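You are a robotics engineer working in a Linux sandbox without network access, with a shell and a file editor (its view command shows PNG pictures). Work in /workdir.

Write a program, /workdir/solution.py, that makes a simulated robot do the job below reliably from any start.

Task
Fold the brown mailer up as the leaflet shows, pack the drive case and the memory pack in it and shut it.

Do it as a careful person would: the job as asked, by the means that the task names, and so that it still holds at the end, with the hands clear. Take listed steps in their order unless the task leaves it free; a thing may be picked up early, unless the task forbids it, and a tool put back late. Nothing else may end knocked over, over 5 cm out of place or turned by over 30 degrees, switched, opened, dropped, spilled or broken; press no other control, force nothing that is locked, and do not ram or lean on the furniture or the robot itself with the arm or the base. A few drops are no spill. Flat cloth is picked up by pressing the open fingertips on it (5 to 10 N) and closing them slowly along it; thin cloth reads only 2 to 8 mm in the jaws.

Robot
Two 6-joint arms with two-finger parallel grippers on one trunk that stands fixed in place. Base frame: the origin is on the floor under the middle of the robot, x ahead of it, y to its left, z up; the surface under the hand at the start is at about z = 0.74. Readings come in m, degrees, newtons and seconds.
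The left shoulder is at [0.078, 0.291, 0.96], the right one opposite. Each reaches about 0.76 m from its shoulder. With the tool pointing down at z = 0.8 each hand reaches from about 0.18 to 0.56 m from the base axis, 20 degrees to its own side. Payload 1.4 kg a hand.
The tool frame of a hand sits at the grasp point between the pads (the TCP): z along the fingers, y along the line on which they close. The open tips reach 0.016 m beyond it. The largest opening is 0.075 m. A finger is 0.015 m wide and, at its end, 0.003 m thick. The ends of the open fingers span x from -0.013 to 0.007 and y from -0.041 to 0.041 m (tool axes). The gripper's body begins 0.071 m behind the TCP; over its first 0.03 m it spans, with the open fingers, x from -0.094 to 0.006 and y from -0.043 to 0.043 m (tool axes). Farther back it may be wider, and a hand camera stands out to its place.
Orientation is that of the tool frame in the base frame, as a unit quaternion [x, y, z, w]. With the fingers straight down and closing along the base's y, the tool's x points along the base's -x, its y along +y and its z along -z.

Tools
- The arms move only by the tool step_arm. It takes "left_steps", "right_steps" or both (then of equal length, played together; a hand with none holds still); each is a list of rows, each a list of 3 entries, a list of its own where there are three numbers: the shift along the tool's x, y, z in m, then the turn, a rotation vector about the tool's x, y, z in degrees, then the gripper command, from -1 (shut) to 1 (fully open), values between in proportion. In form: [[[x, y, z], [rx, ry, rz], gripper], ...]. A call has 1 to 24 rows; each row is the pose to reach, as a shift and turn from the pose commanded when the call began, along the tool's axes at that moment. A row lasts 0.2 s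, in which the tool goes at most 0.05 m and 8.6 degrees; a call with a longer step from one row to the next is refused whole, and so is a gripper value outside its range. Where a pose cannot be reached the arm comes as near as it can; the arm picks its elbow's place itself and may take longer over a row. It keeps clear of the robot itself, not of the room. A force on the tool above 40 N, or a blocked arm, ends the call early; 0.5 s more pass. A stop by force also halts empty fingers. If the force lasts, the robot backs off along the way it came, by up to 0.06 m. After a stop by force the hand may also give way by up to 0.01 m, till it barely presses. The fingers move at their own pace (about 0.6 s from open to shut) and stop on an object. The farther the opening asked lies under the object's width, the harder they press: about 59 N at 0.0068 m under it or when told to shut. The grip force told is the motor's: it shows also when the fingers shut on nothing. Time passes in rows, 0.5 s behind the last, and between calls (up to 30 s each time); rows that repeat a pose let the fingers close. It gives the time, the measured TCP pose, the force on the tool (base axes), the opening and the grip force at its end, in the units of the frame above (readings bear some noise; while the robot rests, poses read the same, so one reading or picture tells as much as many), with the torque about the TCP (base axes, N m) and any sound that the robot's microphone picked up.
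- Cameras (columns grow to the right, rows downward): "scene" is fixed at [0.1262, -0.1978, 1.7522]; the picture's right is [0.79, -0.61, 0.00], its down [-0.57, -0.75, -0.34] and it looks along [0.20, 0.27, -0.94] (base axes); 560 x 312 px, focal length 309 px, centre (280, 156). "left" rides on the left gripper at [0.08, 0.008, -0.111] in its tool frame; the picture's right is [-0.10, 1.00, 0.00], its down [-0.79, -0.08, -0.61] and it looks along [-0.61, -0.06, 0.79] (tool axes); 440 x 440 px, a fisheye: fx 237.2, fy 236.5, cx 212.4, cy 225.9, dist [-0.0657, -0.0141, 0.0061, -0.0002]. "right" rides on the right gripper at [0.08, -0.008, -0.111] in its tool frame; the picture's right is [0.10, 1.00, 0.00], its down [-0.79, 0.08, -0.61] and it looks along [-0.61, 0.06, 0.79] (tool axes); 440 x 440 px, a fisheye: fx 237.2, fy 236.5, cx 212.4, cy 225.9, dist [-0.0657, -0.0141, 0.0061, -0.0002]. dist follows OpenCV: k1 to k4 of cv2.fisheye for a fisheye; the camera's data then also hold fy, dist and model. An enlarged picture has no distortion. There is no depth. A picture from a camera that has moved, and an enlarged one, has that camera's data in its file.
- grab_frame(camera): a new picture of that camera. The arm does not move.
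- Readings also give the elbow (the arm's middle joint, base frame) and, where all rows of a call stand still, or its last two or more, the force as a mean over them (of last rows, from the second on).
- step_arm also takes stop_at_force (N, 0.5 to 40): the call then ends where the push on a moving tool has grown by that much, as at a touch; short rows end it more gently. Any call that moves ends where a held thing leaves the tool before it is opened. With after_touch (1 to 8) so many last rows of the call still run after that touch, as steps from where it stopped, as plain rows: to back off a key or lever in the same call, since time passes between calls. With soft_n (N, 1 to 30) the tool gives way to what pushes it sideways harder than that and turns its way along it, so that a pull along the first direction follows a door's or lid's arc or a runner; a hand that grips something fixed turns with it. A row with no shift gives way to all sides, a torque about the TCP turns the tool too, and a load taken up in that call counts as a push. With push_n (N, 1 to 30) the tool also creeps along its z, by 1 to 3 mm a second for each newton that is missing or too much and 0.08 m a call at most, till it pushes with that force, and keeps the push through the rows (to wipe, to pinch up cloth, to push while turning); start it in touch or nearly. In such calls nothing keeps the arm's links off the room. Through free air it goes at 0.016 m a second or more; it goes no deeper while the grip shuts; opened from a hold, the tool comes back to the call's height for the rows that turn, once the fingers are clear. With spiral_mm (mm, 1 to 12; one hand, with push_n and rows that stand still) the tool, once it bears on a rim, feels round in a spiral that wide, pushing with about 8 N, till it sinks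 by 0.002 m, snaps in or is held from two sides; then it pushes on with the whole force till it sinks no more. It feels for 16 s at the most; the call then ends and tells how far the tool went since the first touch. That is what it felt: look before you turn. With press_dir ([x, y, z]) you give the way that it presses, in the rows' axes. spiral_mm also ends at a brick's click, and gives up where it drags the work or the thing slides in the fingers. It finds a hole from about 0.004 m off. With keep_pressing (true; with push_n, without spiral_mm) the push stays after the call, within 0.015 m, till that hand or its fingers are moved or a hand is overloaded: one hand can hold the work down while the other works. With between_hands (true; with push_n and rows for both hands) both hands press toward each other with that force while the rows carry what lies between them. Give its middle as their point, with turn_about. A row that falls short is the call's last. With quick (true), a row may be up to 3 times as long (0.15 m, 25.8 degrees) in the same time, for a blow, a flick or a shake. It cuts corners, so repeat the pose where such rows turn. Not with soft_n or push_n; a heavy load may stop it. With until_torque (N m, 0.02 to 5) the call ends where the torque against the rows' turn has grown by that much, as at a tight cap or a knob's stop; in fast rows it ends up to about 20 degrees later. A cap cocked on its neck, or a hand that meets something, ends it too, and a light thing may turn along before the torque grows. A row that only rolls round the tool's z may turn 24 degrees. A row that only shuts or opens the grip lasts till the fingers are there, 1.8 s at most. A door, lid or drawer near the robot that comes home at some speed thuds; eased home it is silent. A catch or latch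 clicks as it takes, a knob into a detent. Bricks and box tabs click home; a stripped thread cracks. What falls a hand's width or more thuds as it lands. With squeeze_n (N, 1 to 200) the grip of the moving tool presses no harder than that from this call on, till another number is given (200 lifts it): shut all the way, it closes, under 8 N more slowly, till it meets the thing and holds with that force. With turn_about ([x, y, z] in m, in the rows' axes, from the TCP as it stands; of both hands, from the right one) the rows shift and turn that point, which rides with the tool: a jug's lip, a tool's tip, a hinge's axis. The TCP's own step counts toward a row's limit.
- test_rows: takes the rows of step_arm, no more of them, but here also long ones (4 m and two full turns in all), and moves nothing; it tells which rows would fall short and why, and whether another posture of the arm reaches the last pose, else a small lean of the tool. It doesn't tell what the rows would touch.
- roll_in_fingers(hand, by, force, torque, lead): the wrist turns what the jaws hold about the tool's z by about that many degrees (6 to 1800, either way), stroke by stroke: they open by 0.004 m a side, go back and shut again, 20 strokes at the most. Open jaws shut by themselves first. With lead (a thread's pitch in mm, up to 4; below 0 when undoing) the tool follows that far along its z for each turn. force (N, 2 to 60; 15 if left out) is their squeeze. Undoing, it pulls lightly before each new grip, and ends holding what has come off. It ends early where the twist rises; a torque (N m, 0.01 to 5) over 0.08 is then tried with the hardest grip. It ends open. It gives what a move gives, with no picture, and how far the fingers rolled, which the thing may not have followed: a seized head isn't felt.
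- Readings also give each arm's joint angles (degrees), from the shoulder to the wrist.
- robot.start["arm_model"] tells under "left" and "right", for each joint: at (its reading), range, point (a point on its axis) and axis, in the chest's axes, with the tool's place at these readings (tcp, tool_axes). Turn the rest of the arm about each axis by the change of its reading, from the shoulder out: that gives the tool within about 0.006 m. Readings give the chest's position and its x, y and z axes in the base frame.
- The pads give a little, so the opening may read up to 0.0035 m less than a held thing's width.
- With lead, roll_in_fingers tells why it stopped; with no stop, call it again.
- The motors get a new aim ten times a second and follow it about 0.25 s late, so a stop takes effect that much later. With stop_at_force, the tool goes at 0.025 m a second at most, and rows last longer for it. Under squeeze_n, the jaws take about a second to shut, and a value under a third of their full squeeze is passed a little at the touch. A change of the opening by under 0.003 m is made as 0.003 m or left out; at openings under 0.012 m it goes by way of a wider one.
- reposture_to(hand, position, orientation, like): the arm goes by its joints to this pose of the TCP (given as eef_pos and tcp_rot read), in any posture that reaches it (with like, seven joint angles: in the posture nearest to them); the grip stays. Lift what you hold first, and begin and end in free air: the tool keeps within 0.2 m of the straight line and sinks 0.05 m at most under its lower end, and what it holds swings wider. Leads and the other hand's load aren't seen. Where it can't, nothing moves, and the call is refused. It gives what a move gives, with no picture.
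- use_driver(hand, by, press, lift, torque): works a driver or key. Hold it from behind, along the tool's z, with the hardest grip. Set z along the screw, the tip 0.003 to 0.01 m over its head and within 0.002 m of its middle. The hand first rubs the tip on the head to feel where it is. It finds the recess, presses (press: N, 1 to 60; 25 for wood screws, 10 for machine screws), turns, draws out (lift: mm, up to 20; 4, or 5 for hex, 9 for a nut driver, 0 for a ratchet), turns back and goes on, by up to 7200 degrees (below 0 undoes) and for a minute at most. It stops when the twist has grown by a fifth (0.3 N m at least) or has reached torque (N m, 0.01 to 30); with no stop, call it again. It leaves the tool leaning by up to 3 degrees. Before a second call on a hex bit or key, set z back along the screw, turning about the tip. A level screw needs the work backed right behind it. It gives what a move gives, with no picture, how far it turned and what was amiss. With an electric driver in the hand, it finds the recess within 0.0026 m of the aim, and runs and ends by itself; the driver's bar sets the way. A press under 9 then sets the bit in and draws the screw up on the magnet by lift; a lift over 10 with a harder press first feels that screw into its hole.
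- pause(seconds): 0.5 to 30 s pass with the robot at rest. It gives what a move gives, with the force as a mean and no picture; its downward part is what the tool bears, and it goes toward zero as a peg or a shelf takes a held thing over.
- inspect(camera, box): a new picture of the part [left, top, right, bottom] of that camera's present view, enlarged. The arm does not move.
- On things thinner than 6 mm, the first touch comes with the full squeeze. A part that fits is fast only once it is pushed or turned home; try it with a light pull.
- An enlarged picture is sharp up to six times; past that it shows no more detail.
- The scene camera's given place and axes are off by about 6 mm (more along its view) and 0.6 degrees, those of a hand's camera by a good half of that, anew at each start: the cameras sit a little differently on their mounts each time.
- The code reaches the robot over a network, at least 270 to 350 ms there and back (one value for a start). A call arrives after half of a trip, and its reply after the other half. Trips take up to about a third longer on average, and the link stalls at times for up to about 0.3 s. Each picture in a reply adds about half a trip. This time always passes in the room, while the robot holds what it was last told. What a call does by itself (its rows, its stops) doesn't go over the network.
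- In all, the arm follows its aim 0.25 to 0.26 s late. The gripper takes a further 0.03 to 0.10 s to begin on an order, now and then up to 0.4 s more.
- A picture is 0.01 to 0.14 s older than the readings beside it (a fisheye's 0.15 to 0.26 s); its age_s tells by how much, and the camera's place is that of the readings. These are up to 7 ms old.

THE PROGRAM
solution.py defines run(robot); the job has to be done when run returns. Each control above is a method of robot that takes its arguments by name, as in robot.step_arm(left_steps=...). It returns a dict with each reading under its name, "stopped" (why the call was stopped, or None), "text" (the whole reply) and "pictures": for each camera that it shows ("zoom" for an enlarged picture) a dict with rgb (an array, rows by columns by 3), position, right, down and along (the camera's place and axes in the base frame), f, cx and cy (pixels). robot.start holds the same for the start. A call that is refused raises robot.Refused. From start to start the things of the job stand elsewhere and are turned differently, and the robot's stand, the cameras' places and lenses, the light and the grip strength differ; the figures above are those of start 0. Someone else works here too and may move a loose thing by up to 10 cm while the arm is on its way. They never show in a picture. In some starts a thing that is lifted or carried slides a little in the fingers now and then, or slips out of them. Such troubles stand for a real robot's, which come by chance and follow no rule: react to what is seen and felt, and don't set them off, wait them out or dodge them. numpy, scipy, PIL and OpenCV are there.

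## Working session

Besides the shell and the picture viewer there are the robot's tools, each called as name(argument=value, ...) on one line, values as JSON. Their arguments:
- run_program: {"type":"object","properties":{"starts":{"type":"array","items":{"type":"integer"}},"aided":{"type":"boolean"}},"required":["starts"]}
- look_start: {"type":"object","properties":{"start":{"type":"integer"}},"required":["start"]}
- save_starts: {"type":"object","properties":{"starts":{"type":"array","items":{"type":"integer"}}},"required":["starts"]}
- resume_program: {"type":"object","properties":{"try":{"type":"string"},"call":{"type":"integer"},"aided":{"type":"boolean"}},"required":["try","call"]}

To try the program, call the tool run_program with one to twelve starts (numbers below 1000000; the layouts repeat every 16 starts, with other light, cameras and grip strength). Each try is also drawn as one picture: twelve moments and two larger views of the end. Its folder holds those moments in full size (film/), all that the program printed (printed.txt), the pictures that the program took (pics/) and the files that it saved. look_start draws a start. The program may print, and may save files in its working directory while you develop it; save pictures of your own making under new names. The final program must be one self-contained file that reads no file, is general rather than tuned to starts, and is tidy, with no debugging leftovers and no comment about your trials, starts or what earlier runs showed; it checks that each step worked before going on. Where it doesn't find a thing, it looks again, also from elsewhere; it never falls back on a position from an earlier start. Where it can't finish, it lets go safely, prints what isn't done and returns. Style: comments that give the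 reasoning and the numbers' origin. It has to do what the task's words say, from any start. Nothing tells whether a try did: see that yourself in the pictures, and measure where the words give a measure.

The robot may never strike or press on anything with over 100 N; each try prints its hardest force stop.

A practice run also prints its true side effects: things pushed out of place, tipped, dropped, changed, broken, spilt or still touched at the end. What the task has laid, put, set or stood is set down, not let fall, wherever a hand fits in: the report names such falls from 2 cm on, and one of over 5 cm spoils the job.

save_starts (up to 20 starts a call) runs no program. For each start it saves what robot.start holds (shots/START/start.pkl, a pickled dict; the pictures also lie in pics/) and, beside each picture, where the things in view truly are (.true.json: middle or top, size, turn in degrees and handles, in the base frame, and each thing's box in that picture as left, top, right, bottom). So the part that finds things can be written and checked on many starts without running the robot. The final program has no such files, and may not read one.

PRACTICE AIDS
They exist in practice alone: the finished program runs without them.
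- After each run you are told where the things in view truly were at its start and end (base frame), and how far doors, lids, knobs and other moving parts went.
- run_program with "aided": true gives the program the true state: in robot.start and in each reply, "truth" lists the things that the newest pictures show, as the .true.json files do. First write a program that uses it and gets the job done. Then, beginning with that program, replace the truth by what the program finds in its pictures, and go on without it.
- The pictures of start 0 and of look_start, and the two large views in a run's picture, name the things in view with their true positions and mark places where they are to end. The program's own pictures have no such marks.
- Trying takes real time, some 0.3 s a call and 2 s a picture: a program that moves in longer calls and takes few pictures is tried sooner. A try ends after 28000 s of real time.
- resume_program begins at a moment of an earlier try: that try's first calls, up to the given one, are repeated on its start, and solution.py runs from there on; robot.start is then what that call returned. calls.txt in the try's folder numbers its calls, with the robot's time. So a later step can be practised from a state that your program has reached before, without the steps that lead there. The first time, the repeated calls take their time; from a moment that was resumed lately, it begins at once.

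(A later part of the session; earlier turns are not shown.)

```bash
cd /workdir && wc -l dev/src/*.py && cat dev/build.sh && cat dev/src/10_geom.py dev/src/20_arm.py
```

```text
   140 dev/src/10_geom.py
   152 dev/src/20_arm.py
   104 dev/src/30_view.py
   199 dev/src/40_mailer.py
   137 dev/src/44_survey.py
   120 dev/src/46_fit.py
   154 dev/src/50_rig.py
   117 dev/src/55_free.py
   117 dev/src/60_calib.py
   143 dev/src/70_work.py
   247 dev/src/72_walls.py
   177 dev/src/74_sides.py
   207 dev/src/77_pack.py
   208 dev/src/78_lid.py
    12 dev/src/80_run.py
  2234 total
#!/bin/bash
# build.sh experiment.py [state.pkl]
cd /workdir
cat dev/src/[1-8]*.py dev/devutil.py > solution.py
if [ -n "$2" ]; then echo "STATE='$(base64 -w0 $2)'" >> solution.py; fi
cat $1 >> solution.py
python3 -m py_compile solution.py
import re
from contextlib import suppress

import cv2
import numpy as np
from scipy.ndimage import map_coordinates
from scipy.spatial import cKDTree
from scipy.spatial.transform import Rotation

# Lengths are in mm throughout; metres appear only where the robot is spoken to.
TABLE = 740.0
X, Y, Z = np.eye(3)


class Failed(Exception):
    """A step could not be made to work."""


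class Slipped(Failed):
    """What a hand carried has left it."""


def require(condition, otherwise):
    if not condition:
        raise Failed(otherwise)


# ------------------------------------------------------------------ geometry

def unit(v):
    v = np.asarray(v, float)
    return v / np.linalg.norm(v, axis=-1, keepdims=True)


def cross(a, b):
    """np.cross without its overhead, which would dominate the arm's kinematics."""
    return a[..., [1, 2, 0]] * b[..., [2, 0, 1]] - a[..., [2, 0, 1]] * b[..., [1, 2, 0]]


def spin(v):
    """Rotation matrix of a rotation vector (radians)."""
    a = np.sqrt(v @ v)
    if a < 1e-12:
        return np.eye(3)
    x, y, z = v / a
    k = np.array([[0, -z, y], [z, 0, -x], [-y, x, 0]])
    return np.eye(3) + np.sin(a) * k + (1 - np.cos(a)) * k @ k


def rot(axis, deg):
    return spin(unit(axis) * np.radians(deg))


def rotvec(R):
    v = np.array([R[2, 1] - R[1, 2], R[0, 2] - R[2, 0], R[1, 0] - R[0, 1]]) / 2
    s, c = np.sqrt(v @ v), (np.trace(R) - 1) / 2
    if c < -0.9:
        return Rotation.from_matrix(R).as_rotvec()
    return v if s < 1e-9 else v * np.arctan2(s, c) / s


def pose(p=(0, 0, 0), R=None):
    T = np.eye(4)
    T[:3, 3] = p
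    if R is not None:
        T[:3, :3] = R
    return T


def twist(d):
    """Pose from a shift and a rotation vector."""
    return pose(d[:3], spin(d[3:]))


def inv(T):
    return pose(-T[:3, :3].T @ T[:3, 3], T[:3, :3].T)


def apply(T, P):
    return np.asarray(P, float) @ T[:3, :3].T + T[:3, 3]


def gap(A, B):
    """Shift and rotation vector, in the outer frame's axes, that take pose A to pose B."""
    return np.r_[B[:3, 3] - A[:3, 3], rotvec(B[:3, :3] @ A[:3, :3].T)]


def blend(A, B, f):
    d = gap(A, B) * f
    return pose(A[:3, 3] + d[:3], spin(d[3:]) @ A[:3, :3])


def apart(A, B):
    """Distance (mm) and angle (degrees) between two poses."""
    d = gap(A, B)
    return np.linalg.norm(d[:3]), np.degrees(np.linalg.norm(d[3:]))


def shifted(T, d):
    return pose(d) @ T


def polar(r, deg):
    return r * np.cos(deg * DEG), r * np.sin(deg * DEG)


def steps(first, last, most):
    """Even steps of at most `most` from after `first` up to `last`."""
    return np.linspace(first, last, max(1, int(np.ceil(abs(last - first) / most))) + 1)[1:]


def grid(*spans, step):
    """Points that fill a box, given as a (low, high) span for each axis."""
    axes = [np.linspace(a, b, int(np.ceil((b - a) / step)) + 1) for a, b in spans]
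    return np.stack(np.meshgrid(*axes), -1).reshape(-1, len(spans))


def on_table(x, y, yaw):
    return pose((x, y, TABLE), rot(Z, yaw))


def place_of(F):
    return np.r_[F[:2, 3], np.degrees(np.arctan2(F[1, 0] - F[0, 1], F[0, 0] + F[1, 1]))]


def wrap(deg, period=360):
    return (deg + period / 2) % period - period / 2


def along_edges(chains, step):
    """Evenly spaced points on polylines, with the direction of the line at each."""
    points, ways = [], []
    for chain in chains:
        for a, b in zip(np.array(chain[:-1], float), np.array(chain[1:], float)):
            n = max(1, int(np.linalg.norm(b - a) / step))
            points += [a + (b - a) * (i + 0.5) / n for i in range(n)]
            ways += [unit(b - a)] * n
    return np.array(points), np.array(ways)


# ------------------------------------------------------------------ the arms

DEG = np.pi / 180
JOINTS = [0, 1, 3, 4, 5, 6]      # the third of the seven listed joints does not exist


class Arm:
    """One arm: the kinematics that its readings follow, and where it truly is.

    The readings come from the motors. The true hand differs from them by what `error` holds:
    the place of the arm's foot (6), the joints' zeros (6), the camera's seat on the hand (6),
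    the joints' sag per N m of weight (6) and their play (6). It is fitted anew at each start.
    """
    FOOT, ZERO, SEAT, SAG, PLAY = (slice(6 * i, 6 * i + 6) for i in range(5))
    # Usual values and spreads of the errors; the seat's are those given for the hand cameras.
    USUAL = np.r_[0, 0, 0, 0, -.7 * DEG, np.zeros(13), np.array([0, .06, .05, .4, .4, 0]) * DEG,
                  np.array([.16, .05, .01, .11, .09, .08]) * DEG]
    SPREAD = np.r_[[12] * 3, np.array([.2, .5, .2, .8, .8, .8, 2.5, 2.5, 2.5]) * DEG,
                   [3.5] * 3, [.3 * DEG] * 3, np.array([.001, .02, .03, .1, .15, .001]) * DEG,
                   [.025 * DEG] * 6]
    # A moving joint trails its command by its friction over its stiffness.
    FRICTION = np.array([.24, .76, .56, .40, .44, .44]) * DEG
    STIFFNESS = np.array([80, 80, 80, 10, 10, 10])                   # N m / rad

    def __init__(self, name, start):
        self.name, self.side = name, 1 if name == "left" else -1
        model, chest = start["arm_model"][name], np.array(start["chest position"])
        self.home = np.radians(model["at"])[JOINTS]
        self.low, self.high = np.radians(model["range"])[JOINTS].T
        self.points = (np.array(model["point"])[JOINTS] + chest) * 1000
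        self.axes = unit(np.array(model["axis"])[JOINTS])
        self.tool = pose((model["tcp"] + chest) * 1000,
                         Rotation.from_matrix(np.array(model["tool_axes"]).T).as_matrix())
        self.mount = inv(self.tool) @ stated_pose(start["pictures"][name])
        self.error = self.USUAL.copy()
        self.q = self.home.copy()           # motor angles as last read
        self.aim = self.home.copy()         # motor angles wanted at the end of the last move
        self.sent = self.home.copy()        # motor angles commanded to get there
        self.way = np.zeros(6)              # the way each joint last went
        self.goal = self.tool.copy()        # true pose wanted at the end of the last move
        self.load = np.zeros(3)             # force (N) with which the hand is meant to press
        self.grip, self.opening = 1.0, start[name + "_opening"] * 1000

    def chain(self, q):
        """Tool pose, joint points and joint axes of the ideal arm."""
        R, t, points, axes = np.eye(3), np.zeros(3), np.empty((6, 3)), np.empty((6, 3))
        for i in range(6):
            points[i], axes[i] = R @ self.points[i] + t, R @ self.axes[i]
            R = R @ spin(self.axes[i] * (q[i] - self.home[i]))
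            t = points[i] - R @ self.points[i]
        return pose(t, R) @ self.tool, points, axes

    def jacobian(self, q):
        T, points, axes = self.chain(q)
        return T, np.vstack([cross(axes, T[:3, 3] - points).T, axes.T])

    def weight_torques(self, q):
        """N m on each joint from point masses (kg) for upper arm, forearm, wrist and hand."""
        T, points, axes = self.chain(q)
        masses = (((points[1] + points[2]) / 2, 1.2, 2), ((points[2] + points[3]) / 2, 0.9, 3),
                  (points[4], 0.45, 4), (apply(T, (-40, 0, -110)), 0.9, 6))
        torque = np.zeros(6)
        for at, kg, n in masses:
            torque[:n] -= 9.81e-3 * kg * cross(axes[:n], at - points[:n])[:, 2]
        return torque

    def bend(self, q, way, error, torque=None):
        """How far the links are from the motors' angles."""
        torque = self.weight_torques(q) if torque is None else torque
        # Play is taken up behind the motion in the big joints, by the hand's weight in the wrist.
        slack = np.r_[-way[:3], np.tanh(torque[3:] / 0.05)]
        return error[self.ZERO] + error[self.SAG] * torque + error[self.PLAY] * slack

    @staticmethod
    def foot(error):
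        middle = pose((400, 0, TABLE))      # turned about the work, so shifts and turns decouple
        return middle @ twist(error[Arm.FOOT]) @ inv(middle)

    def true_pose(self, q=None, way=None, error=None, torque=None):
        q, way = self.q if q is None else q, self.way if way is None else way
        error = self.error if error is None else error
        return self.foot(error) @ self.chain(q + self.bend(q, way, error, torque))[0]

    def camera_seat(self, error=None):
        return self.mount @ twist((self.error if error is None else error)[self.SEAT])

    def ideal_angles(self, T, q, margin=0.0):
        """Angles near q that put the ideal arm at T, and by how much (about mm) it misses."""
        weight = np.array([1, 1, 1, 200, 200, 200])
        for _ in range(40):
            now, J = self.jacobian(q)
            miss, J = gap(now, T) * weight, J * weight[:, None]
            step = np.linalg.solve(J.T @ J + 20 * np.eye(6), J.T @ miss)
            new = np.clip(q + step * min(1, 0.35 / (np.abs(step).max() + 1e-12)),
                          self.low + margin, self.high - margin)
            done, q = np.abs(new - q).max() < 2e-5, new
            if done:
                break
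        return q, np.linalg.norm(miss)

    def angles_for(self, T, q, way=None):
        """Motor angles near q that truly put the hand at T, and the miss."""
        way = self.way if way is None else way
        links, miss = self.ideal_angles(inv(self.foot(self.error)) @ T, q, -0.2)
        q = links - self.bend(links, way, self.error)
        inside = np.clip(q, self.low + DEG, self.high - DEG)
        return inside, miss + 200 * np.abs(inside - q).max()

    def read(self, reply):
        """Motor angles from the rounded joint and pose readings together."""
        q = np.radians(reply[self.name + "_joint angles"])[JOINTS]
        T = pose(np.array(reply[self.name + "_eef_pos"]) * 1000,
                 Rotation.from_quat(reply[self.name + "_tcp_rot"]).as_matrix())
        now, J = self.jacobian(q)
        weight = 1 / np.array([.15, .15, .15, 6e-4, 6e-4, 6e-4])
        J = J * weight[:, None]
        self.q = q + np.linalg.solve(J.T @ J + np.eye(6) / (.03 * DEG) ** 2,
                                     J.T @ (gap(now, T) * weight))
        self.opening = reply[self.name + "_opening"] * 1000
        self.force = np.array(reply[self.name + "_ft_force"])
        self.torque = np.array(reply[self.name + "_ft_torque"])

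    def command_for(self, T, load):
        """Motor command that brings the hand to T next, pressing with `load` (N) at the tips.

        Each joint is led by its friction in the way it has to go, so that it does not trail.
        """
        q, miss = self.angles_for(T, self.aim)
        turn = q - self.aim
        way = np.where(np.abs(turn) > 0.04 * DEG, np.sign(turn), self.way)
        q = q + self.error[self.PLAY] * np.r_[(way - self.way)[:3], 0, 0, 0]
        self.aim, self.way, self.goal, self.load = q, way, T, np.asarray(load, float)
        return q + 0.85 * self.FRICTION * way + self.give(q, self.load), miss

    def loaded_pose(self):
        """The true pose, with the sag from what the hand now presses on."""
        pushed = self.jacobian(self.q)[1].T @ np.r_[self.force / 1000, self.torque]
        return self.true_pose(torque=self.weight_torques(self.q) + pushed)

    def tip(self):
        return apply(self.true_pose(), (0, 0, TIP))

    def tip_error(self):
        return self.tip() - apply(self.goal, (0, 0, TIP))

    def give(self, q, load):
        """Turn of the soft joints under a force (N) at the fingertips, and a torque (N m) if given."""
        T, points, axes = self.chain(q)
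        levers = np.c_[cross(axes, apply(T, (0, 0, TIP)) - points) / 1000, axes]
        return levers[:, :len(load)] @ load / self.STIFFNESS
```

```bash
cd /workdir && cat dev/src/50_rig.py dev/src/55_free.py
```

```text
# ------------------------------------------------------------------ moving

DOWN = np.diag([-1.0, 1.0, -1.0])       # fingers straight down, camera toward the robot
NO_LOAD = np.zeros(3)
OPEN, SHUT = 1.0, -1.0


def grip_for(opening):
    return opening / 37.5 - 1


def hand(tip, heading, lean=0.0, toward=0.0):
    """Tool pose with the fingertips at `tip`.

    The camera looks toward `heading` (degrees about z); the fingers point down, and by `lean`
    degrees toward the direction `toward`.
    """
    R = rot(rot(Z, toward) @ -Y, lean) @ rot(Z, heading) @ DOWN
    return pose(np.asarray(tip, float) - TIP * R[:, 2], R)


def stroke(A, B, speed, turn=6.0):
    """Poses on the straight way from A to B, `speed` mm or `turn` degrees from row to row."""
    mm, deg = apart(A, B)
    n = max(1, int(np.ceil(max(mm / speed, deg / turn))))
    return [blend(A, B, (i + 1) / n) for i in range(n)]


class Rig:
    """Both arms, moved by true poses, and the cameras."""

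    def __init__(self, robot):
        self.robot = robot
        self.left, self.right = self.arms = [Arm(n, robot.start) for n in ("left", "right")]
        self.clicks, self.carrying = 0, False
        self.scene = View(robot.start["pictures"]["scene"])
        self.scene_fix = None       # sets that camera's stated pose right, once it has seen the blank
        self.take(robot.start)

    def send(self, commands, **options):
        """Play motor commands, {arm: [(angles, grip), ...]}; the shorter list waits at its end."""
        todo, length = dict(commands), max(map(len, commands.values()))
        done = 0
        while done < length:
            rows, origins, counts = self.rows(todo, done, length)
            self.take(self.robot.step_arm(**options, **{
                arm.name + "_steps": [[(D[:3, 3] / 1000).tolist(), (rotvec(D[:3, :3]) / DEG).tolist(), grip]
                                      for D, grip in ((inv(origins[arm]) @ T, g) for T, _, g in part)]
                for arm, part in rows.items()}))
            for arm, part in rows.items():
                arm.sent = arm.ideal_angles(*part[-1][:2], -0.2)[0]
            why = self.reply["stopped"] or ""
            if not why and "out of reach" not in self.reply["text"]:
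                done = counts[-1]
                continue
            why = why or re.search(".*out of reach.*", self.reply["text"])[0]
            print("stopped:", why)  # dbg
            for arm in self.arms:       # a stop makes the measured poses the commanded ones
                todo.setdefault(arm, [(arm.sent, arm.grip)])
                arm.sent = arm.q.copy()
            if "left the tool" not in why or self.carrying:
                for arm in self.arms:
                    arm.aim, arm.goal, arm.load = arm.q.copy(), arm.true_pose(), NO_LOAD
                raise (Slipped if "left the tool" in why else Failed)(why)
            # Card that only brushed both open fingers counts as a held thing: just go on.
            done = ([done] + counts)[int(re.search(r"row (\d+)", why)[1]) - 1]

    @staticmethod
    def rows(commands, first, length):
        """Up to 24 rows within the limits of 50 mm and 8.6 degrees, from command `first` on.

        Also returns the poses they begin from and, for each row, how many commands it completes.
        """
        origins = {arm: arm.chain(arm.sent)[0] for arm in commands}
        rows, counts, last = {arm: [] for arm in commands}, [], dict(origins)
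        for i in range(first, min(length, first + 24)):
            now = {arm: c[min(i, len(c) - 1)] for arm, c in commands.items()}
            ends = {arm: arm.chain(q)[0] for arm, (q, _) in now.items()}
            n = max(len(stroke(last[arm], ends[arm], 48, 8.3)) for arm in now)
            for arm, (q, grip) in now.items():
                rows[arm] += [(blend(last[arm], ends[arm], (k + 1) / n), q, float(grip)) for k in range(n)]
            counts, last = counts + [i] * (n - 1) + [i + 1], ends
        return {arm: part[:24] for arm, part in rows.items()}, origins, counts[:24]

    def take(self, reply):
        self.reply = reply
        heard = re.search(r"heard: .*", reply["text"])
        if heard:
            print(heard[0])  # dbg
            self.clicks += heard[0].count("click")
        for arm in self.arms:
            arm.read(reply)

    def move(self, paths, **options):
        """Take each arm through its waypoints: poses, or (pose, load) or (pose, load, grip)."""
        commands, before = {}, {arm: dict(vars(arm)) for arm in paths}
        for arm, path in paths.items():
            commands[arm] = []
            for point in path:
                T, load, arm.grip = (*point, arm.grip)[:3] if isinstance(point, tuple) \
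                    else (point, NO_LOAD, arm.grip)
                q, miss = arm.command_for(T, load)
                if miss > 5:
                    for other, state in before.items():
                        vars(other).update(state)
                    raise Failed(f"the {arm.name} hand does not reach {T[:3, 3].round()}")
                commands[arm].append((np.clip(q, arm.low, arm.high), arm.grip))
        return self.send(commands, **options)

    def settle(self, arm):
        """In free air: nudge the joints that stuck short of their aim."""
        for _ in range(3):
            off = np.linalg.norm(arm.tip_error())
            require(off < 12, f"something is in the {arm.name} hand's way")     # friction explains 7 mm
            if off < 0.8:
                return
            short = arm.aim - arm.q
            way = np.where(np.abs(short) > 0.05 * DEG, np.sign(short), 0)
            q = np.where(way == 0, arm.sent, np.where(
                way == arm.way, arm.sent + short, arm.aim + 0.8 * arm.FRICTION * way))
            arm.way = np.where(way == 0, arm.way, way)
            arm.aim = arm.angles_for(arm.goal, arm.aim)[0]
            self.send({arm: [(q, arm.grip)]})

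    def look(self, arm):
        """A picture from a hand's camera, with the calibrated pose of that camera."""
        reply = self.robot.grab_frame(camera=arm.name)
        saw(reply)  # dbg
        view = View(reply["pictures"][arm.name])
        view.arm, view.q = arm, arm.ideal_angles(view.camera @ inv(arm.mount), arm.q, -0.2)[0]
        view.way = np.tanh((arm.sent - view.q) / 0.002)
        T = arm.loaded_pose() if arm.load.any() else arm.true_pose(view.q, view.way)
        view.camera = T @ arm.camera_seat()
        for each in self.arms:
            hide_arm(view, each, T if each is arm else each.true_pose())
        return view

    def overview(self, P=None):
        """A picture from the scene camera, enlarged to what surrounds the points P."""
        if P is None:
            reply = self.robot.grab_frame(camera="scene")
        else:
            uv, size = self.scene.project(P), self.scene.light.shape[::-1]
            low, high = np.clip(uv.min(0) - 22, 0, np.subtract(size, 60)), np.clip(uv.max(0) + 22, 60, size)
            reply = self.robot.inspect(camera="scene", box=[int(c) for c in (*low, *high)])
        saw(reply)  # dbg
        view = View(reply["pictures"]["scene" if P is None else "zoom"])
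        if self.scene_fix is not None:
            view.camera = self.scene_fix @ view.camera
        for arm in self.arms:
            hide_arm(view, arm, arm.true_pose())
        return view


# ------------------------------------------------------------------ free air

# The hand's shape in the tool frame, from its stated sizes and its own camera's pictures.
# A finger is a blade: straight on the camera's side, sloping to the motor on the other.
FINGER = np.array([(x, y, z) for z in (16, 8, 0, -10, -20, -30, -40, -50, -60, -70)
                   for x, in grid((np.interp(z, (-50, -28, 16), (-94, -48, -5)), 6.5), step=14)
                   for y in (0, np.interp(z, (-62, -45, -16, 16), (30, 21, 8.7, 2.4)))])
HOUSING = [grid((-94, 6), (-48, 48), (-105, -71), step=20),         # the fingers' runners
           grid((-78, -10), (-34, 34), (-160, -105), step=24),      # the motor
           grid((-10, 70), (-8, 8), (-135, -118), step=20),         # the camera's stalk
           grid((70, 100), (-24, 24), (-138, -102), step=18)]       # the camera
# Spheres (middle, radius) that the robot keeps clear of its own stand, as test_rows tells.
GUARDED = np.array([(86, 7, -121, 33), (30, 0, -128, 30), (-34, 0, -60, 85), (-35, 0, -155, 57),
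                    (0, -32, 0, 35), (0, 32, 0, 35)], float)


def hand_parts(opening):
    finger = FINGER + opening / 2 * Y
    return [finger, finger * (1, -1, 1), *HOUSING]


def hand_points(T, opening):
    return apply(T, np.concatenate(hand_parts(opening)))


def forearm_points(arm, q, first=2):
    """Points along the middle of the forearm and the wrist, which are 38 mm thick about it."""
    T, joints, _ = arm.chain(q + arm.bend(q, arm.way, arm.error))
    line = apply(arm.foot(arm.error), [*joints[first:5], apply(T, (-44, 0, -150))])
    return along_edges([line], 25)[0]


def hide_arm(view, arm, T):
    """Mark the part of the picture that the arm, with its hand at T, covers."""
    mask, eye = np.zeros(view.open.shape, np.uint8), view.camera[:3, 3]
    for part in hand_parts(arm.opening):
        P = apply(T, part)
        if np.linalg.norm(P - eye, axis=1).min() > 30 and ((P - eye) @ view.camera[:3, 2]).min() > 0:
            cv2.fillConvexPoly(mask, cv2.convexHull(np.int32(view.project(P))), 1)
    P = forearm_points(arm, arm.q, 1)
    for uv, away in zip(view.project(P), P - eye):
        if away @ view.camera[:3, 2] > 50:
            cv2.circle(mask, tuple(map(int, uv)), int(view.lens["f"] * 50 / np.linalg.norm(away)), 1, -1)
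    view.open &= cv2.dilate(mask, np.ones((9, 9))) == 0


def gap_to_stand(T):
    P = apply(T, GUARDED[:, :3])
    a, b = P[:, 0] - 146, np.abs(P[:, 2] - 824) - 26
    inside = np.minimum(np.maximum(a, b), 0)
    return (np.hypot(np.maximum(a, 0), np.maximum(b, 0)) + inside - GUARDED[:, 3]).min()


def free_way(rig, arm, T, things, held=np.empty((0, 3)), wanted=22.0):
    """Poses that take the arm to T, `wanted` mm clear of the points `things` and of the robot.

    Near an end that is itself closer, the way only must not get any closer than that.
    """
    other = rig.arms[arm is rig.left]
    opening = max(arm.opening, 37.5 * (arm.grip + 1))
    solids = ((cKDTree(things), 0), (cKDTree(hand_points(other.goal, other.opening)), 12),
              (cKDTree(forearm_points(other, other.aim)), 45))

    def gaps(P, q):
        hand, links = np.r_[hand_points(P, opening), apply(P, held)], forearm_points(arm, q)
        near = [min(tree.query(hand, distance_upper_bound=110)[0].min(),
                    tree.query(links, distance_upper_bound=150)[0].min() - 38) - radius
                for tree, radius in solids]
        return np.array([*near, gap_to_stand(P), hand[:, 2].min() - TABLE])

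    ends = gaps(arm.goal, arm.aim), gaps(T, arm.angles_for(T, arm.aim)[0])
    needed, best = np.minimum(*ends) - 4, (-np.inf, None)
    detours = [np.array([back, out * arm.side, up]) for up in (0, 45, 90, 150, 220)
               for out in (0, 70, 150) for back in (0, -70)]
    for detour in sorted(detours, key=np.linalg.norm):
        level = max(arm.goal[2, 3], T[2, 3])
        stops = [shifted(P, detour + (level - P[2, 3]) * Z) for P in (arm.goal, T)]
        stops = [T] if not detour.any() else stops + [T]
        way, start, q = [], arm.goal, arm.aim
        for stop in stops:
            leg, q = swing(arm, start, q, stop)
            way, start = way + leg, stop
        worst = -np.inf if any(miss > 2 for *_, miss in way) else np.inf
        tips = np.array([P[:3, 3] for P, *_ in way])
        from_ends = np.linalg.norm(tips[:, None] - [arm.goal[:3, 3], T[:3, 3]], axis=2).min(1)
        for (P, q, _), mm in zip(way, from_ends):
            if worst < best[0]:
                break
            worst = min(worst, (gaps(P, q) - np.minimum(needed + 0.1 * mm, wanted)).min())
        if best[1] is None or worst > best[0] + 1.5 or worst >= 0:
            best = worst, way
        if worst >= 0:
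            break
    print("      way", arm.name, len(best[1]), round(best[0], 1), detour) if best[0] < 0 else None  # dbg
    return [P for P, *_ in best[1]]


def swing(arm, A, q, B, speed=24):
    """The way from pose A, at angles q, to pose B: the tips go straight, the joints turn evenly.

    Returns (pose, angles, miss) for each row, and the angles at B.
    """
    goal = arm.angles_for(B, q)[0]
    ends = [apply(P, TIP * Z) for P in (A, B)]

    def at(f):
        R = B[:3, :3] if f == 1 else arm.true_pose(q + (goal - q) * f)[:3, :3]
        return pose(ends[0] + (ends[1] - ends[0]) * f - TIP * R[:, 2], R)

    coarse = [at(f) for f in np.linspace(0, 1, 5)]
    n = 4 * max(max(mm / speed, deg / 7.5) for mm, deg in map(apart, coarse, coarse[1:]))
    rows = []
    for f in steps(0, 1, 1 / max(n, 1)):
        rows.append((at(f), *arm.angles_for(at(f), q + (goal - q) * f)))
    return rows, goal
```

```bash
cd /workdir && cat dev/src/70_work.py dev/src/72_walls.py
```

```text
# ------------------------------------------------------------------ what all steps share

BENCH = (420, 0, 0)     # where the mailer is worked on once its walls stand: in both arms' reach


class Work:
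    """The robot at the mailer. Figures are for the left side (1) and mirrored for the right (-1)."""

    def __init__(self, rig, box, table, items):
        self.rig, self.box, self.table, self.items = rig, box, table, items
        self.arm = {1: rig.left, -1: rig.right}
        self.holder, self.in_hand, self.again = None, None, 0

    def way(self, side, v):
        """A direction given in the mailer's frame, in the base frame."""
        return self.box.frame[:3, :3] @ np.multiply(v, (1, side, 1))

    def things(self, but=None):
        """Points on all that the hands must keep off."""
        return np.concatenate([self.box.points(), self.table.points] + [
            item.points() for item in self.items if item.place is not None and item is not but])

    def reach(self, side, T, grip=None):
        """The way to T through free air."""
        arm = self.arm[side]
        arm.grip = arm.grip if grip is None else grip
        return free_way(self.rig, arm, T, self.things())

    def go(self, side, T, grip=None):
        self.rig.move({self.arm[side]: self.reach(side, T, grip) + [T]})

    def stand_by(self, side):
        """Go beside the mailer, out of the other hand's way and with the camera on the work."""
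        self.go(side, Mailer(BENCH).hand(side, (0, 230, 110), -60, 20, -90))

    def rise(self, side, by):
        arm = self.arm[side]
        self.rig.move({arm: [(arm.goal, arm.load / 2), arm.goal] + stroke(arm.goal, shifted(arm.goal, by * Z), 20)})

    def back_off(self):
        """Let go of everything and stand by. A hand that is held up tries the next way out."""
        self.rig.carrying, self.holder = False, None
        for side, arm in self.arm.items():
            T, grip = arm.goal, grip_for(min(arm.opening + 16, 75))
            with suppress(Failed):
                self.rig.move({arm: [(T, arm.load / 2), T] + [(T, NO_LOAD, grip)] * 3}, squeeze_n=200)
            for out in (-50 * T[:3, 2], 50 * Z):
                with suppress(Failed):
                    self.rig.move({arm: stroke(arm.goal, shifted(arm.goal, out), 12)})
                    break
        for side in self.arm:
            with suppress(Failed):
                self.stand_by(side)

    def keep_trying(self, step, *arguments, times=3):
        """Run a step; after a failure the hands let go and it begins anew, with `self.again` one higher."""
        for self.again in range(times - 1):
            try:
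                return step(*arguments)
            except Failed as why:
                print(f"Trying again, as {why}.")
                self.back_off()
        self.again = times - 1
        return step(*arguments)

    def come_down(self, side, T, force, grip):
        """Bring the fingertips down to T from above and press there."""
        over = shifted(T, 30 * Z)
        self.rig.move({self.arm[side]: self.reach(side, over, grip) + [over] + stroke(over, T, 7)
                       + [(T, -f * Z) for f in steps(0, force, 6)]})

    def hold_floor(self, side, spot, heading, lean, toward, force):
        self.come_down(side, self.box.hand(side, (*spot, THICK), heading, lean, toward), force, SHUT)

    def press(self, side, force):
        arm = self.arm[side]
        self.rig.move({arm: [(arm.goal, (arm.load[2] - force) / 2 * Z), (arm.goal, -force * Z)]})

    def dwell(self, seconds):
        """Hold still: a crease takes its set, 0.6 of the angle held, within a few seconds."""
        self.rig.take(self.rig.robot.pause(seconds=seconds))

    def look(self, expected=None):
        """Measure where the mailer is, and the folds named in `expected`, which gives their likely angles."""
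        rig, box = self.rig, self.box
        self.track()
        box.fold.update(expected or {})
        views = [] if rig.scene_fix is None else [rig.overview(box.points())]
        fit_mailer(box, views + [rig.look(arm) for arm in rig.arms], list(expected or {}), self.table)
        if self.holder:
            self.in_hand = inv(self.holder.loaded_pose()) @ box.frame

    def pinched(self, side, what):
        """Check that the shut hand has one thickness of card in it."""
        require(0.8 < self.arm[side].opening < 5, f"the fingers missed {what}")

    def hold(self, side):
        """From now on the mailer goes with this hand, which is shut on it."""
        arm = self.arm[side]
        arm.goal = arm.loaded_pose()
        self.holder, self.in_hand = arm, inv(arm.goal) @ self.box.frame

    def track(self):
        """Take the mailer's place from the hand that holds it."""
        if self.holder:
            T = self.holder.loaded_pose()
            yaw, grip = place_of(T @ self.in_hand)[2], inv(self.in_hand)[:3, 3]
            self.box.place = np.r_[(T[:3, 3] - rot(Z, yaw) @ grip)[:2], yaw]

    def carry(self, place):
        """Slide the held mailer to `place`."""
        self.rig.move({self.holder: [F @ inv(self.in_hand)
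                                     for F in stroke(self.box.frame, on_table(*place), 10, 3)]})
        self.track()

    def let_go(self, side, by):
        """Take the load off, or the hand would jump; then open and draw back along the fingers."""
        arm = self.arm[side]
        self.rig.move({arm: [(arm.goal, arm.load / 2), arm.goal] + [(arm.goal, NO_LOAD, grip_for(24))] * 3
                       + stroke(arm.goal, arm.goal @ pose(-by * Z), 15)})
        if self.holder is arm:
            self.holder = None

    def tipped(self, corner, sideways, forward):
        """The motion that tips the lying mailer up about a corner: left side and lid go up."""
        M, R = self.box.frame, rot(-Y, forward) @ rot(X, sideways)
        return M @ pose(corner - R @ corner, R) @ inv(M)

    def against(self, T, force):
        """The holding hand's waypoint that takes up a force of the other hand's tips at T."""
        arm, level = self.holder, force * (1, 1, 0)
        lever = (apply(T, TIP * Z) - apply(arm.goal, TIP * Z)) / 1000
        return arm.goal, np.r_[arm.load[2] * Z - 0.7 * level, -0.7 * cross(lever, level) * Z]

    def push(self, arm, path):
        """Move through (pose, force, grip) waypoints while the holding hand braces."""
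        paths = {arm: path}
        if self.holder:
            paths[self.holder] = [self.against(T, force) for T, force, _ in path]
        self.rig.move(paths)
        self.track()


# ------------------------------------------------------------------ front and back wall

class Walls(Work):
    """Leaflet, step 2.

    Flat card offers nothing to take hold of. So one pad first bends a side up by its edge; the
    hand tips the blank by that side, and a finger of the other hand goes under the lid.
    """
    RIDGE = 160.0                           # where a side's inner wall bends away from the outer one
    PAD = np.array([0, 38.1, TIP])          # the end of a pad of the open hand
    MIDDLE = pose((50, 0, 0))               # the middle of the flat blank
    FRONT_SPOT = (-76, 62)                  # where the flat front wall is held down

    def flat_place(self):
        """Where to lay the blank: its front wall on the table, its flap clear of the leaflet.

        Near the robot it is turned more, which keeps the left hand off the robot's stand.
        """
        def room(place):
            F, table = on_table(*place), self.table
            return min(table.at(table.inside, apply(F, (*self.FRONT_SPOT, 0)))[0] - 18,
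                       table.at(table.leaflet, apply(F, RIM[0])).min() - 12, 8) - 0.05 * abs(place[0] - 380)

        return max(((x, 0, np.interp(x, (325, 365), (-32, -15))) for x in range(325, 435, 5)), key=room)

    def creased_place(self):
        """With the lid off the table, there is room to come at the front wall from outside."""
        x = self.flat_place()[0]
        return max(x, 368), 0, np.interp(x, (330, 375), (-22, -12))

    def drag_frames(self, goal):
        """The blank's frames on its way to `goal`; it has come to its place before it has turned."""
        A, B = self.box.frame @ self.MIDDLE, on_table(*goal) @ self.MIDDLE
        mm, deg = apart(A, B)
        n = int(max(mm / 8, 1) * max(1, deg / 50) + deg / 3)
        return [pose(blend(A, B, min(1, f * max(1, deg / 50)))[:3, 3], blend(A, B, f)[:3, :3]) @ inv(self.MIDDLE)
                for f in np.linspace(0, 1, n + 1)]

    def drag(self, goal):
        """Slide the blank toward `goal` under a fingertip of each hand, by 50 degrees at most."""
        frames = [F for F in self.drag_frames(goal) if apart(F, self.box.frame)[1] < 51]
        across = frames[len(frames) // 2][1, :3]        # the base's y, halfway, in the blank's axes
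        paths = {}
        for side, arm in self.arm.items():
            tips = [apply(F, 85 * side * across + THICK * Z) for F in frames]
            poses = [hand(tip, -20 * side, 18, np.interp(tip[0], (300, 480), (-90, -45)) * side) for tip in tips]
            over, end = shifted(poses[0], 30 * Z), poses[-1]
            self.go(side, over, SHUT)
            path = [(T, 3 * unit(b - a + 1e-9) - 6 * Z) for T, a, b in zip(poses[1:], tips, tips[1:])]
            paths[arm] = (stroke(over, poses[0], 7) + [(poses[0], -6 * Z)] * 2 + path
                          + [path[-1], (end, -3 * Z), end] + stroke(end, shifted(end, 80 * Z), 20))
        self.rig.move(paths)
        self.box.place = place_of(frames[-1])

    def slide(self, goal, within):
        for _ in range(12):
            mm, deg = apart(self.box.frame, on_table(*goal))
            if mm < within and deg < within / 2.5:
                return
            self.drag(goal)
            self.look()
        raise Failed("the mailer could not be slid into place")

    def open_side(self, side, top, push=7.0):
        """Bend a flat side's inner wall up by the friction of one pad on its edge."""
        rig, arm = self.rig, self.arm[side]

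        def at(deg, extra=0.0):
            v, z = polar(59.8 + extra, deg)
            return self.box.hand(side, (0, self.RIDGE + v, z), 0, 5, -90, self.PAD)

        def load(deg, radial, lift):
            return self.way(side, rot(X, deg) @ (0, -radial, lift))

        self.come_down(side, at(0, 7), 2.5, OPEN)
        path = [(T, -2.5 * Z) for T in stroke(arm.goal, at(0), 3)]
        path += [(at(0), load(0, f, -2.5)) for f in steps(0, push, 1.5)]
        path += [(at(a), load(a, push, min(2, 0.5 + a / 15))) for a in steps(0, top, 5)]
        rig.move({arm: path})
        note(self, arm, 'top', self.PAD)  # dbg
        # Go back with the card as it springs, so that the pad does not slip off under load.
        back = top - 36
        path = [(at(a), load(a, push, 0)) for a in steps(top, back, 9)]
        path += [(at(back), load(back, f, 0)) for f in steps(push, 0, 2.5)]
        rig.move({arm: path + [at(back, e) for e in (8, 20, 35)]})

    def pinch_side(self, side, lean=56):
        """Take a side's bent-up inner wall by its faces; the lower finger skims the table."""
        v, z = polar(30, 90 - lean)
        T = self.box.hand(side, (0, self.RIDGE + v, z + 1), 0, lean, -90)
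        T = T @ pose(TIP * Z, rot(-Y, 18)) @ pose(-TIP * Z)     # swung in the card's plane, for reach
        before = shifted(T, self.way(side, (-12, 42, -3)))
        over = shifted(before, 30 * Z)
        self.rig.move({self.arm[side]: self.reach(side, over, grip_for(26)) + stroke(over, before, 8)
                       + stroke(before, T, 8) + [(T, NO_LOAD, SHUT)] * 5})
        self.pinched(side, "the side wall")

    def lid_finger(self, deg, r, hinge=54):
        """The right hand's shut fingers behind the lid, which stands at `deg` to the table."""
        u, z = polar(r, deg)
        du, dz = polar(7, deg - 90)
        toward, lean = np.interp(deg, (0, 100), (-75, -98)), np.interp(deg, (60, 110), (78, 60))
        return self.box.hand(-1, (hinge + u + du, 47, z + dz), toward + 90, lean, toward)

    def get_under_lid(self):
        """Tip the blank by its left side, and let it down again on the right hand's fingers."""
        rig, left, right = self.rig, self.rig.left, self.rig.right
        flat = left.goal
        high = self.tipped(np.array([-48, -220, 0]), 9.5, 15) @ flat
        rested = self.tipped(np.array([-115, 0, 0]), 0, 10) @ flat
        under = self.lid_finger(11, 289, -54)
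        beside = shifted(under, self.way(-1, (0, 50, 0)))
        self.go(-1, shifted(beside, self.way(-1, (0, 30, 50))), SHUT)
        rig.move({left: stroke(flat, high, 12)})
        rig.move({right: stroke(right.goal, beside, 20) + stroke(beside, under, 12)})
        rig.move({left: stroke(high, rested, 8)})
        self.let_go(1, 45)
        self.rise(1, 50)

    def crease_front(self, top=80):
        """Hold the front wall down and raise all the rest, which breaks the front crease."""
        rig, left, right = self.rig, self.rig.left, self.rig.right
        self.hold_floor(1, self.FRONT_SPOT, -88, 28, -55, 20)
        rig.move({right: [self.lid_finger(a, 289, -54) for a in steps(10, top, 4)]})
        self.dwell(4)
        note(self, right, top)  # dbg
        rig.move({right: [self.lid_finger(a, 289, -54) for a in steps(top, 12, 6)]})
        # The wall springs up under the finger, which goes with it and then off its edge.
        T = left.goal
        path = [(T, -f * Z) for f in (15, 11, 7, 4)]
        for a in steps(0, 45, 7):
            u, z = polar(22, a)
            path.append((shifted(T, self.way(1, (22 - u, 0, z))), -3 * (1 - a / 45) * Z))
        rig.move({left: path + stroke(path[-1][0], shifted(path[-1][0], self.way(1, (10, 0, 50))), 15)})

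    def crease_back(self, top=65):
        """Hold the floor down and raise the lid, which breaks the back crease."""
        rig, right = self.rig, self.rig.right
        self.hold_floor(1, (-10, 0), -90, 25, -80, 16)
        rig.move({right: [self.lid_finger(a, 181) for a in steps(19, top, 4)]})
        self.dwell(3)
        note(self, right, top)  # dbg
        rig.move({right: [self.lid_finger(a, 181) for a in steps(top, top - 42, 6)]})
        rig.move({right: stroke(right.goal, shifted(right.goal, self.way(-1, (15, 75, 0))), 15)})

    def force_on(self, arm, T, way, first, most, travel):
        """Press harder along `way` till the fingertips have got `travel` mm on; then ease off."""
        start, force = arm.tip(), first
        while force < most and (arm.tip() - start) @ way < travel:
            force += 1
            self.rig.move({arm: [(T, force * way)] * 2})
        note(self, arm, f'force {force} {(arm.tip() - start) @ way:.1f}')  # dbg
        self.rig.move({arm: [(T, (force - 1) * way)]})
        return force - 1

    def front_finger(self, deg, r=47):
        """The left hand's shut fingers against the outside of the front wall."""
        u, z = polar(r, deg)
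        du, dz = polar(3, deg - 90)
        return self.box.hand(1, (-54 - u - du, 55, z + dz), -90, 35, np.interp(deg, (50, 110), (-50, -85)))

    def overfold_front(self, extra):
        """Fold the front wall till its ears meet the sides, at 138 degrees, and `extra` degrees on."""
        rig, left = self.rig, self.rig.left
        now, top = self.box.fold["front"], 138

        def push(a, f):
            return self.front_finger(a), self.way(1, rot(Y, a) @ (0, 0, f))

        start = max(now - 24, 14)
        before = shifted(self.front_finger(start), self.way(1, (-22, 5, 0)))
        rig.move({left: self.reach(1, before, SHUT) + stroke(before, self.front_finger(start), 8)})
        rig.move({left: [push(a, min(4.5, (a - now + 12) / 10)) for a in steps(start, top, 7)]
                  + [push(top, f) for f in (5.5, 6.5, 6.5)]})
        note(self, left, top)  # dbg
        force = self.force_on(left, *push(top, 1), 6.5, 18, extra * 47 * DEG)
        self.dwell(8)
        note(self, left, 'dwelt')  # dbg
        rig.move({left: [push(top, f) for f in steps(force, 3, 3)] + [push(a, 0) for a in steps(top, 62, 10)]})
        self.rise(1, 30)

    def back_finger(self, deg):
        return self.lid_finger(deg, np.interp(deg, (90, 135), (181, 70)))

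    def overfold_back(self, extra):
        """The same for the back wall; the finger slides down the lid, whose own crease must not give."""
        rig, right = self.rig, self.rig.right
        now, top = min(self.box.fold["back"], 85), 138

        def push(a, f):
            return self.back_finger(a), self.way(1, rot(-Y, a * 1.1) @ (0, 0, f))

        first = self.back_finger(now - 9)
        beside = shifted(first, self.way(-1, (0, 70, 0)))
        rig.move({right: self.reach(-1, beside, SHUT) + stroke(beside, first, 15)})
        rig.move({right: [push(a, np.interp(a, (now, 90, 135), (0, 1.3, 3.3)))
                          for a in (*steps(now - 9, 90, 5), *steps(90, top, 3))] + [push(top, 4.5)] * 2})
        note(self, right, top)  # dbg
        force = self.force_on(right, *push(top, 1), 4.5, 14, extra * 70 * DEG)
        self.dwell(8)
        note(self, right, 'dwelt')  # dbg
        rig.move({right: [push(top, f) for f in steps(force, 1, 3)] + [push(a, 0) for a in steps(top, 72, 5)]})
        rig.move({right: stroke(right.goal, shifted(right.goal, self.way(-1, (10, 110, 0))), 20)})

    def run(self):
        box = self.box
        self.slide(self.flat_place(), 8)
        self.stand_by(1)
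        self.hold_floor(-1, (8, 15), -20, 20, -80, 20)
        self.look()
        self.open_side(1, 56)
        box.fold["top", 1] = 4
        self.look({("inner", 1): 14})
        require(box.fold["inner", 1] > 6, "the side did not come up")
        self.pinch_side(1)
        self.rise(-1, 60)
        self.get_under_lid()
        box.pivot = -115
        self.look({"floor": 10, ("inner", 1): 17})
        require(box.fold["floor"] > 5, "the finger did not get under the lid")
        self.crease_front()
        box.pivot = -54
        self.look({"floor": 12, "front": 40})
        require(box.fold["front"] > 18, "the front crease did not give")
        self.crease_back()
        box.fold.update(floor=0, back=30)
        self.stand_by(-1)
        self.rise(1, 70)
        self.look({"front": 32, "back": 28})
        require(box.fold["back"] > 15, "the back crease did not give")
        self.slide(self.creased_place(), 14)
        self.go(1, box.hand(1, (-90, 140, 100), -80, 30, -70))
        keep(self, 'creased')  # dbg
        self.hold_floor(-1, (20, 15), -30, 30, -90, 24)
        self.look({"front": 32})
        self.overfold_front(9)
        self.look({"front": 86, ("front ear", 1): -10, ("front ear", -1): -10})
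        self.rise(-1, 30)
        self.go(-1, box.hand(-1, (60, 190, 130), 0, 50, -90))
        self.hold_floor(1, (0, 145), 0, 32, -73, 24)
        self.look({"back": 28})
        self.overfold_back(9)
        self.rise(1, 70)
        self.look({"front": 86, "back": 86, ("back ear", 1): -10, ("back ear", -1): -10})
        require(min(box.fold["front"], box.fold["back"]) > 80, "a wall does not stand")
```

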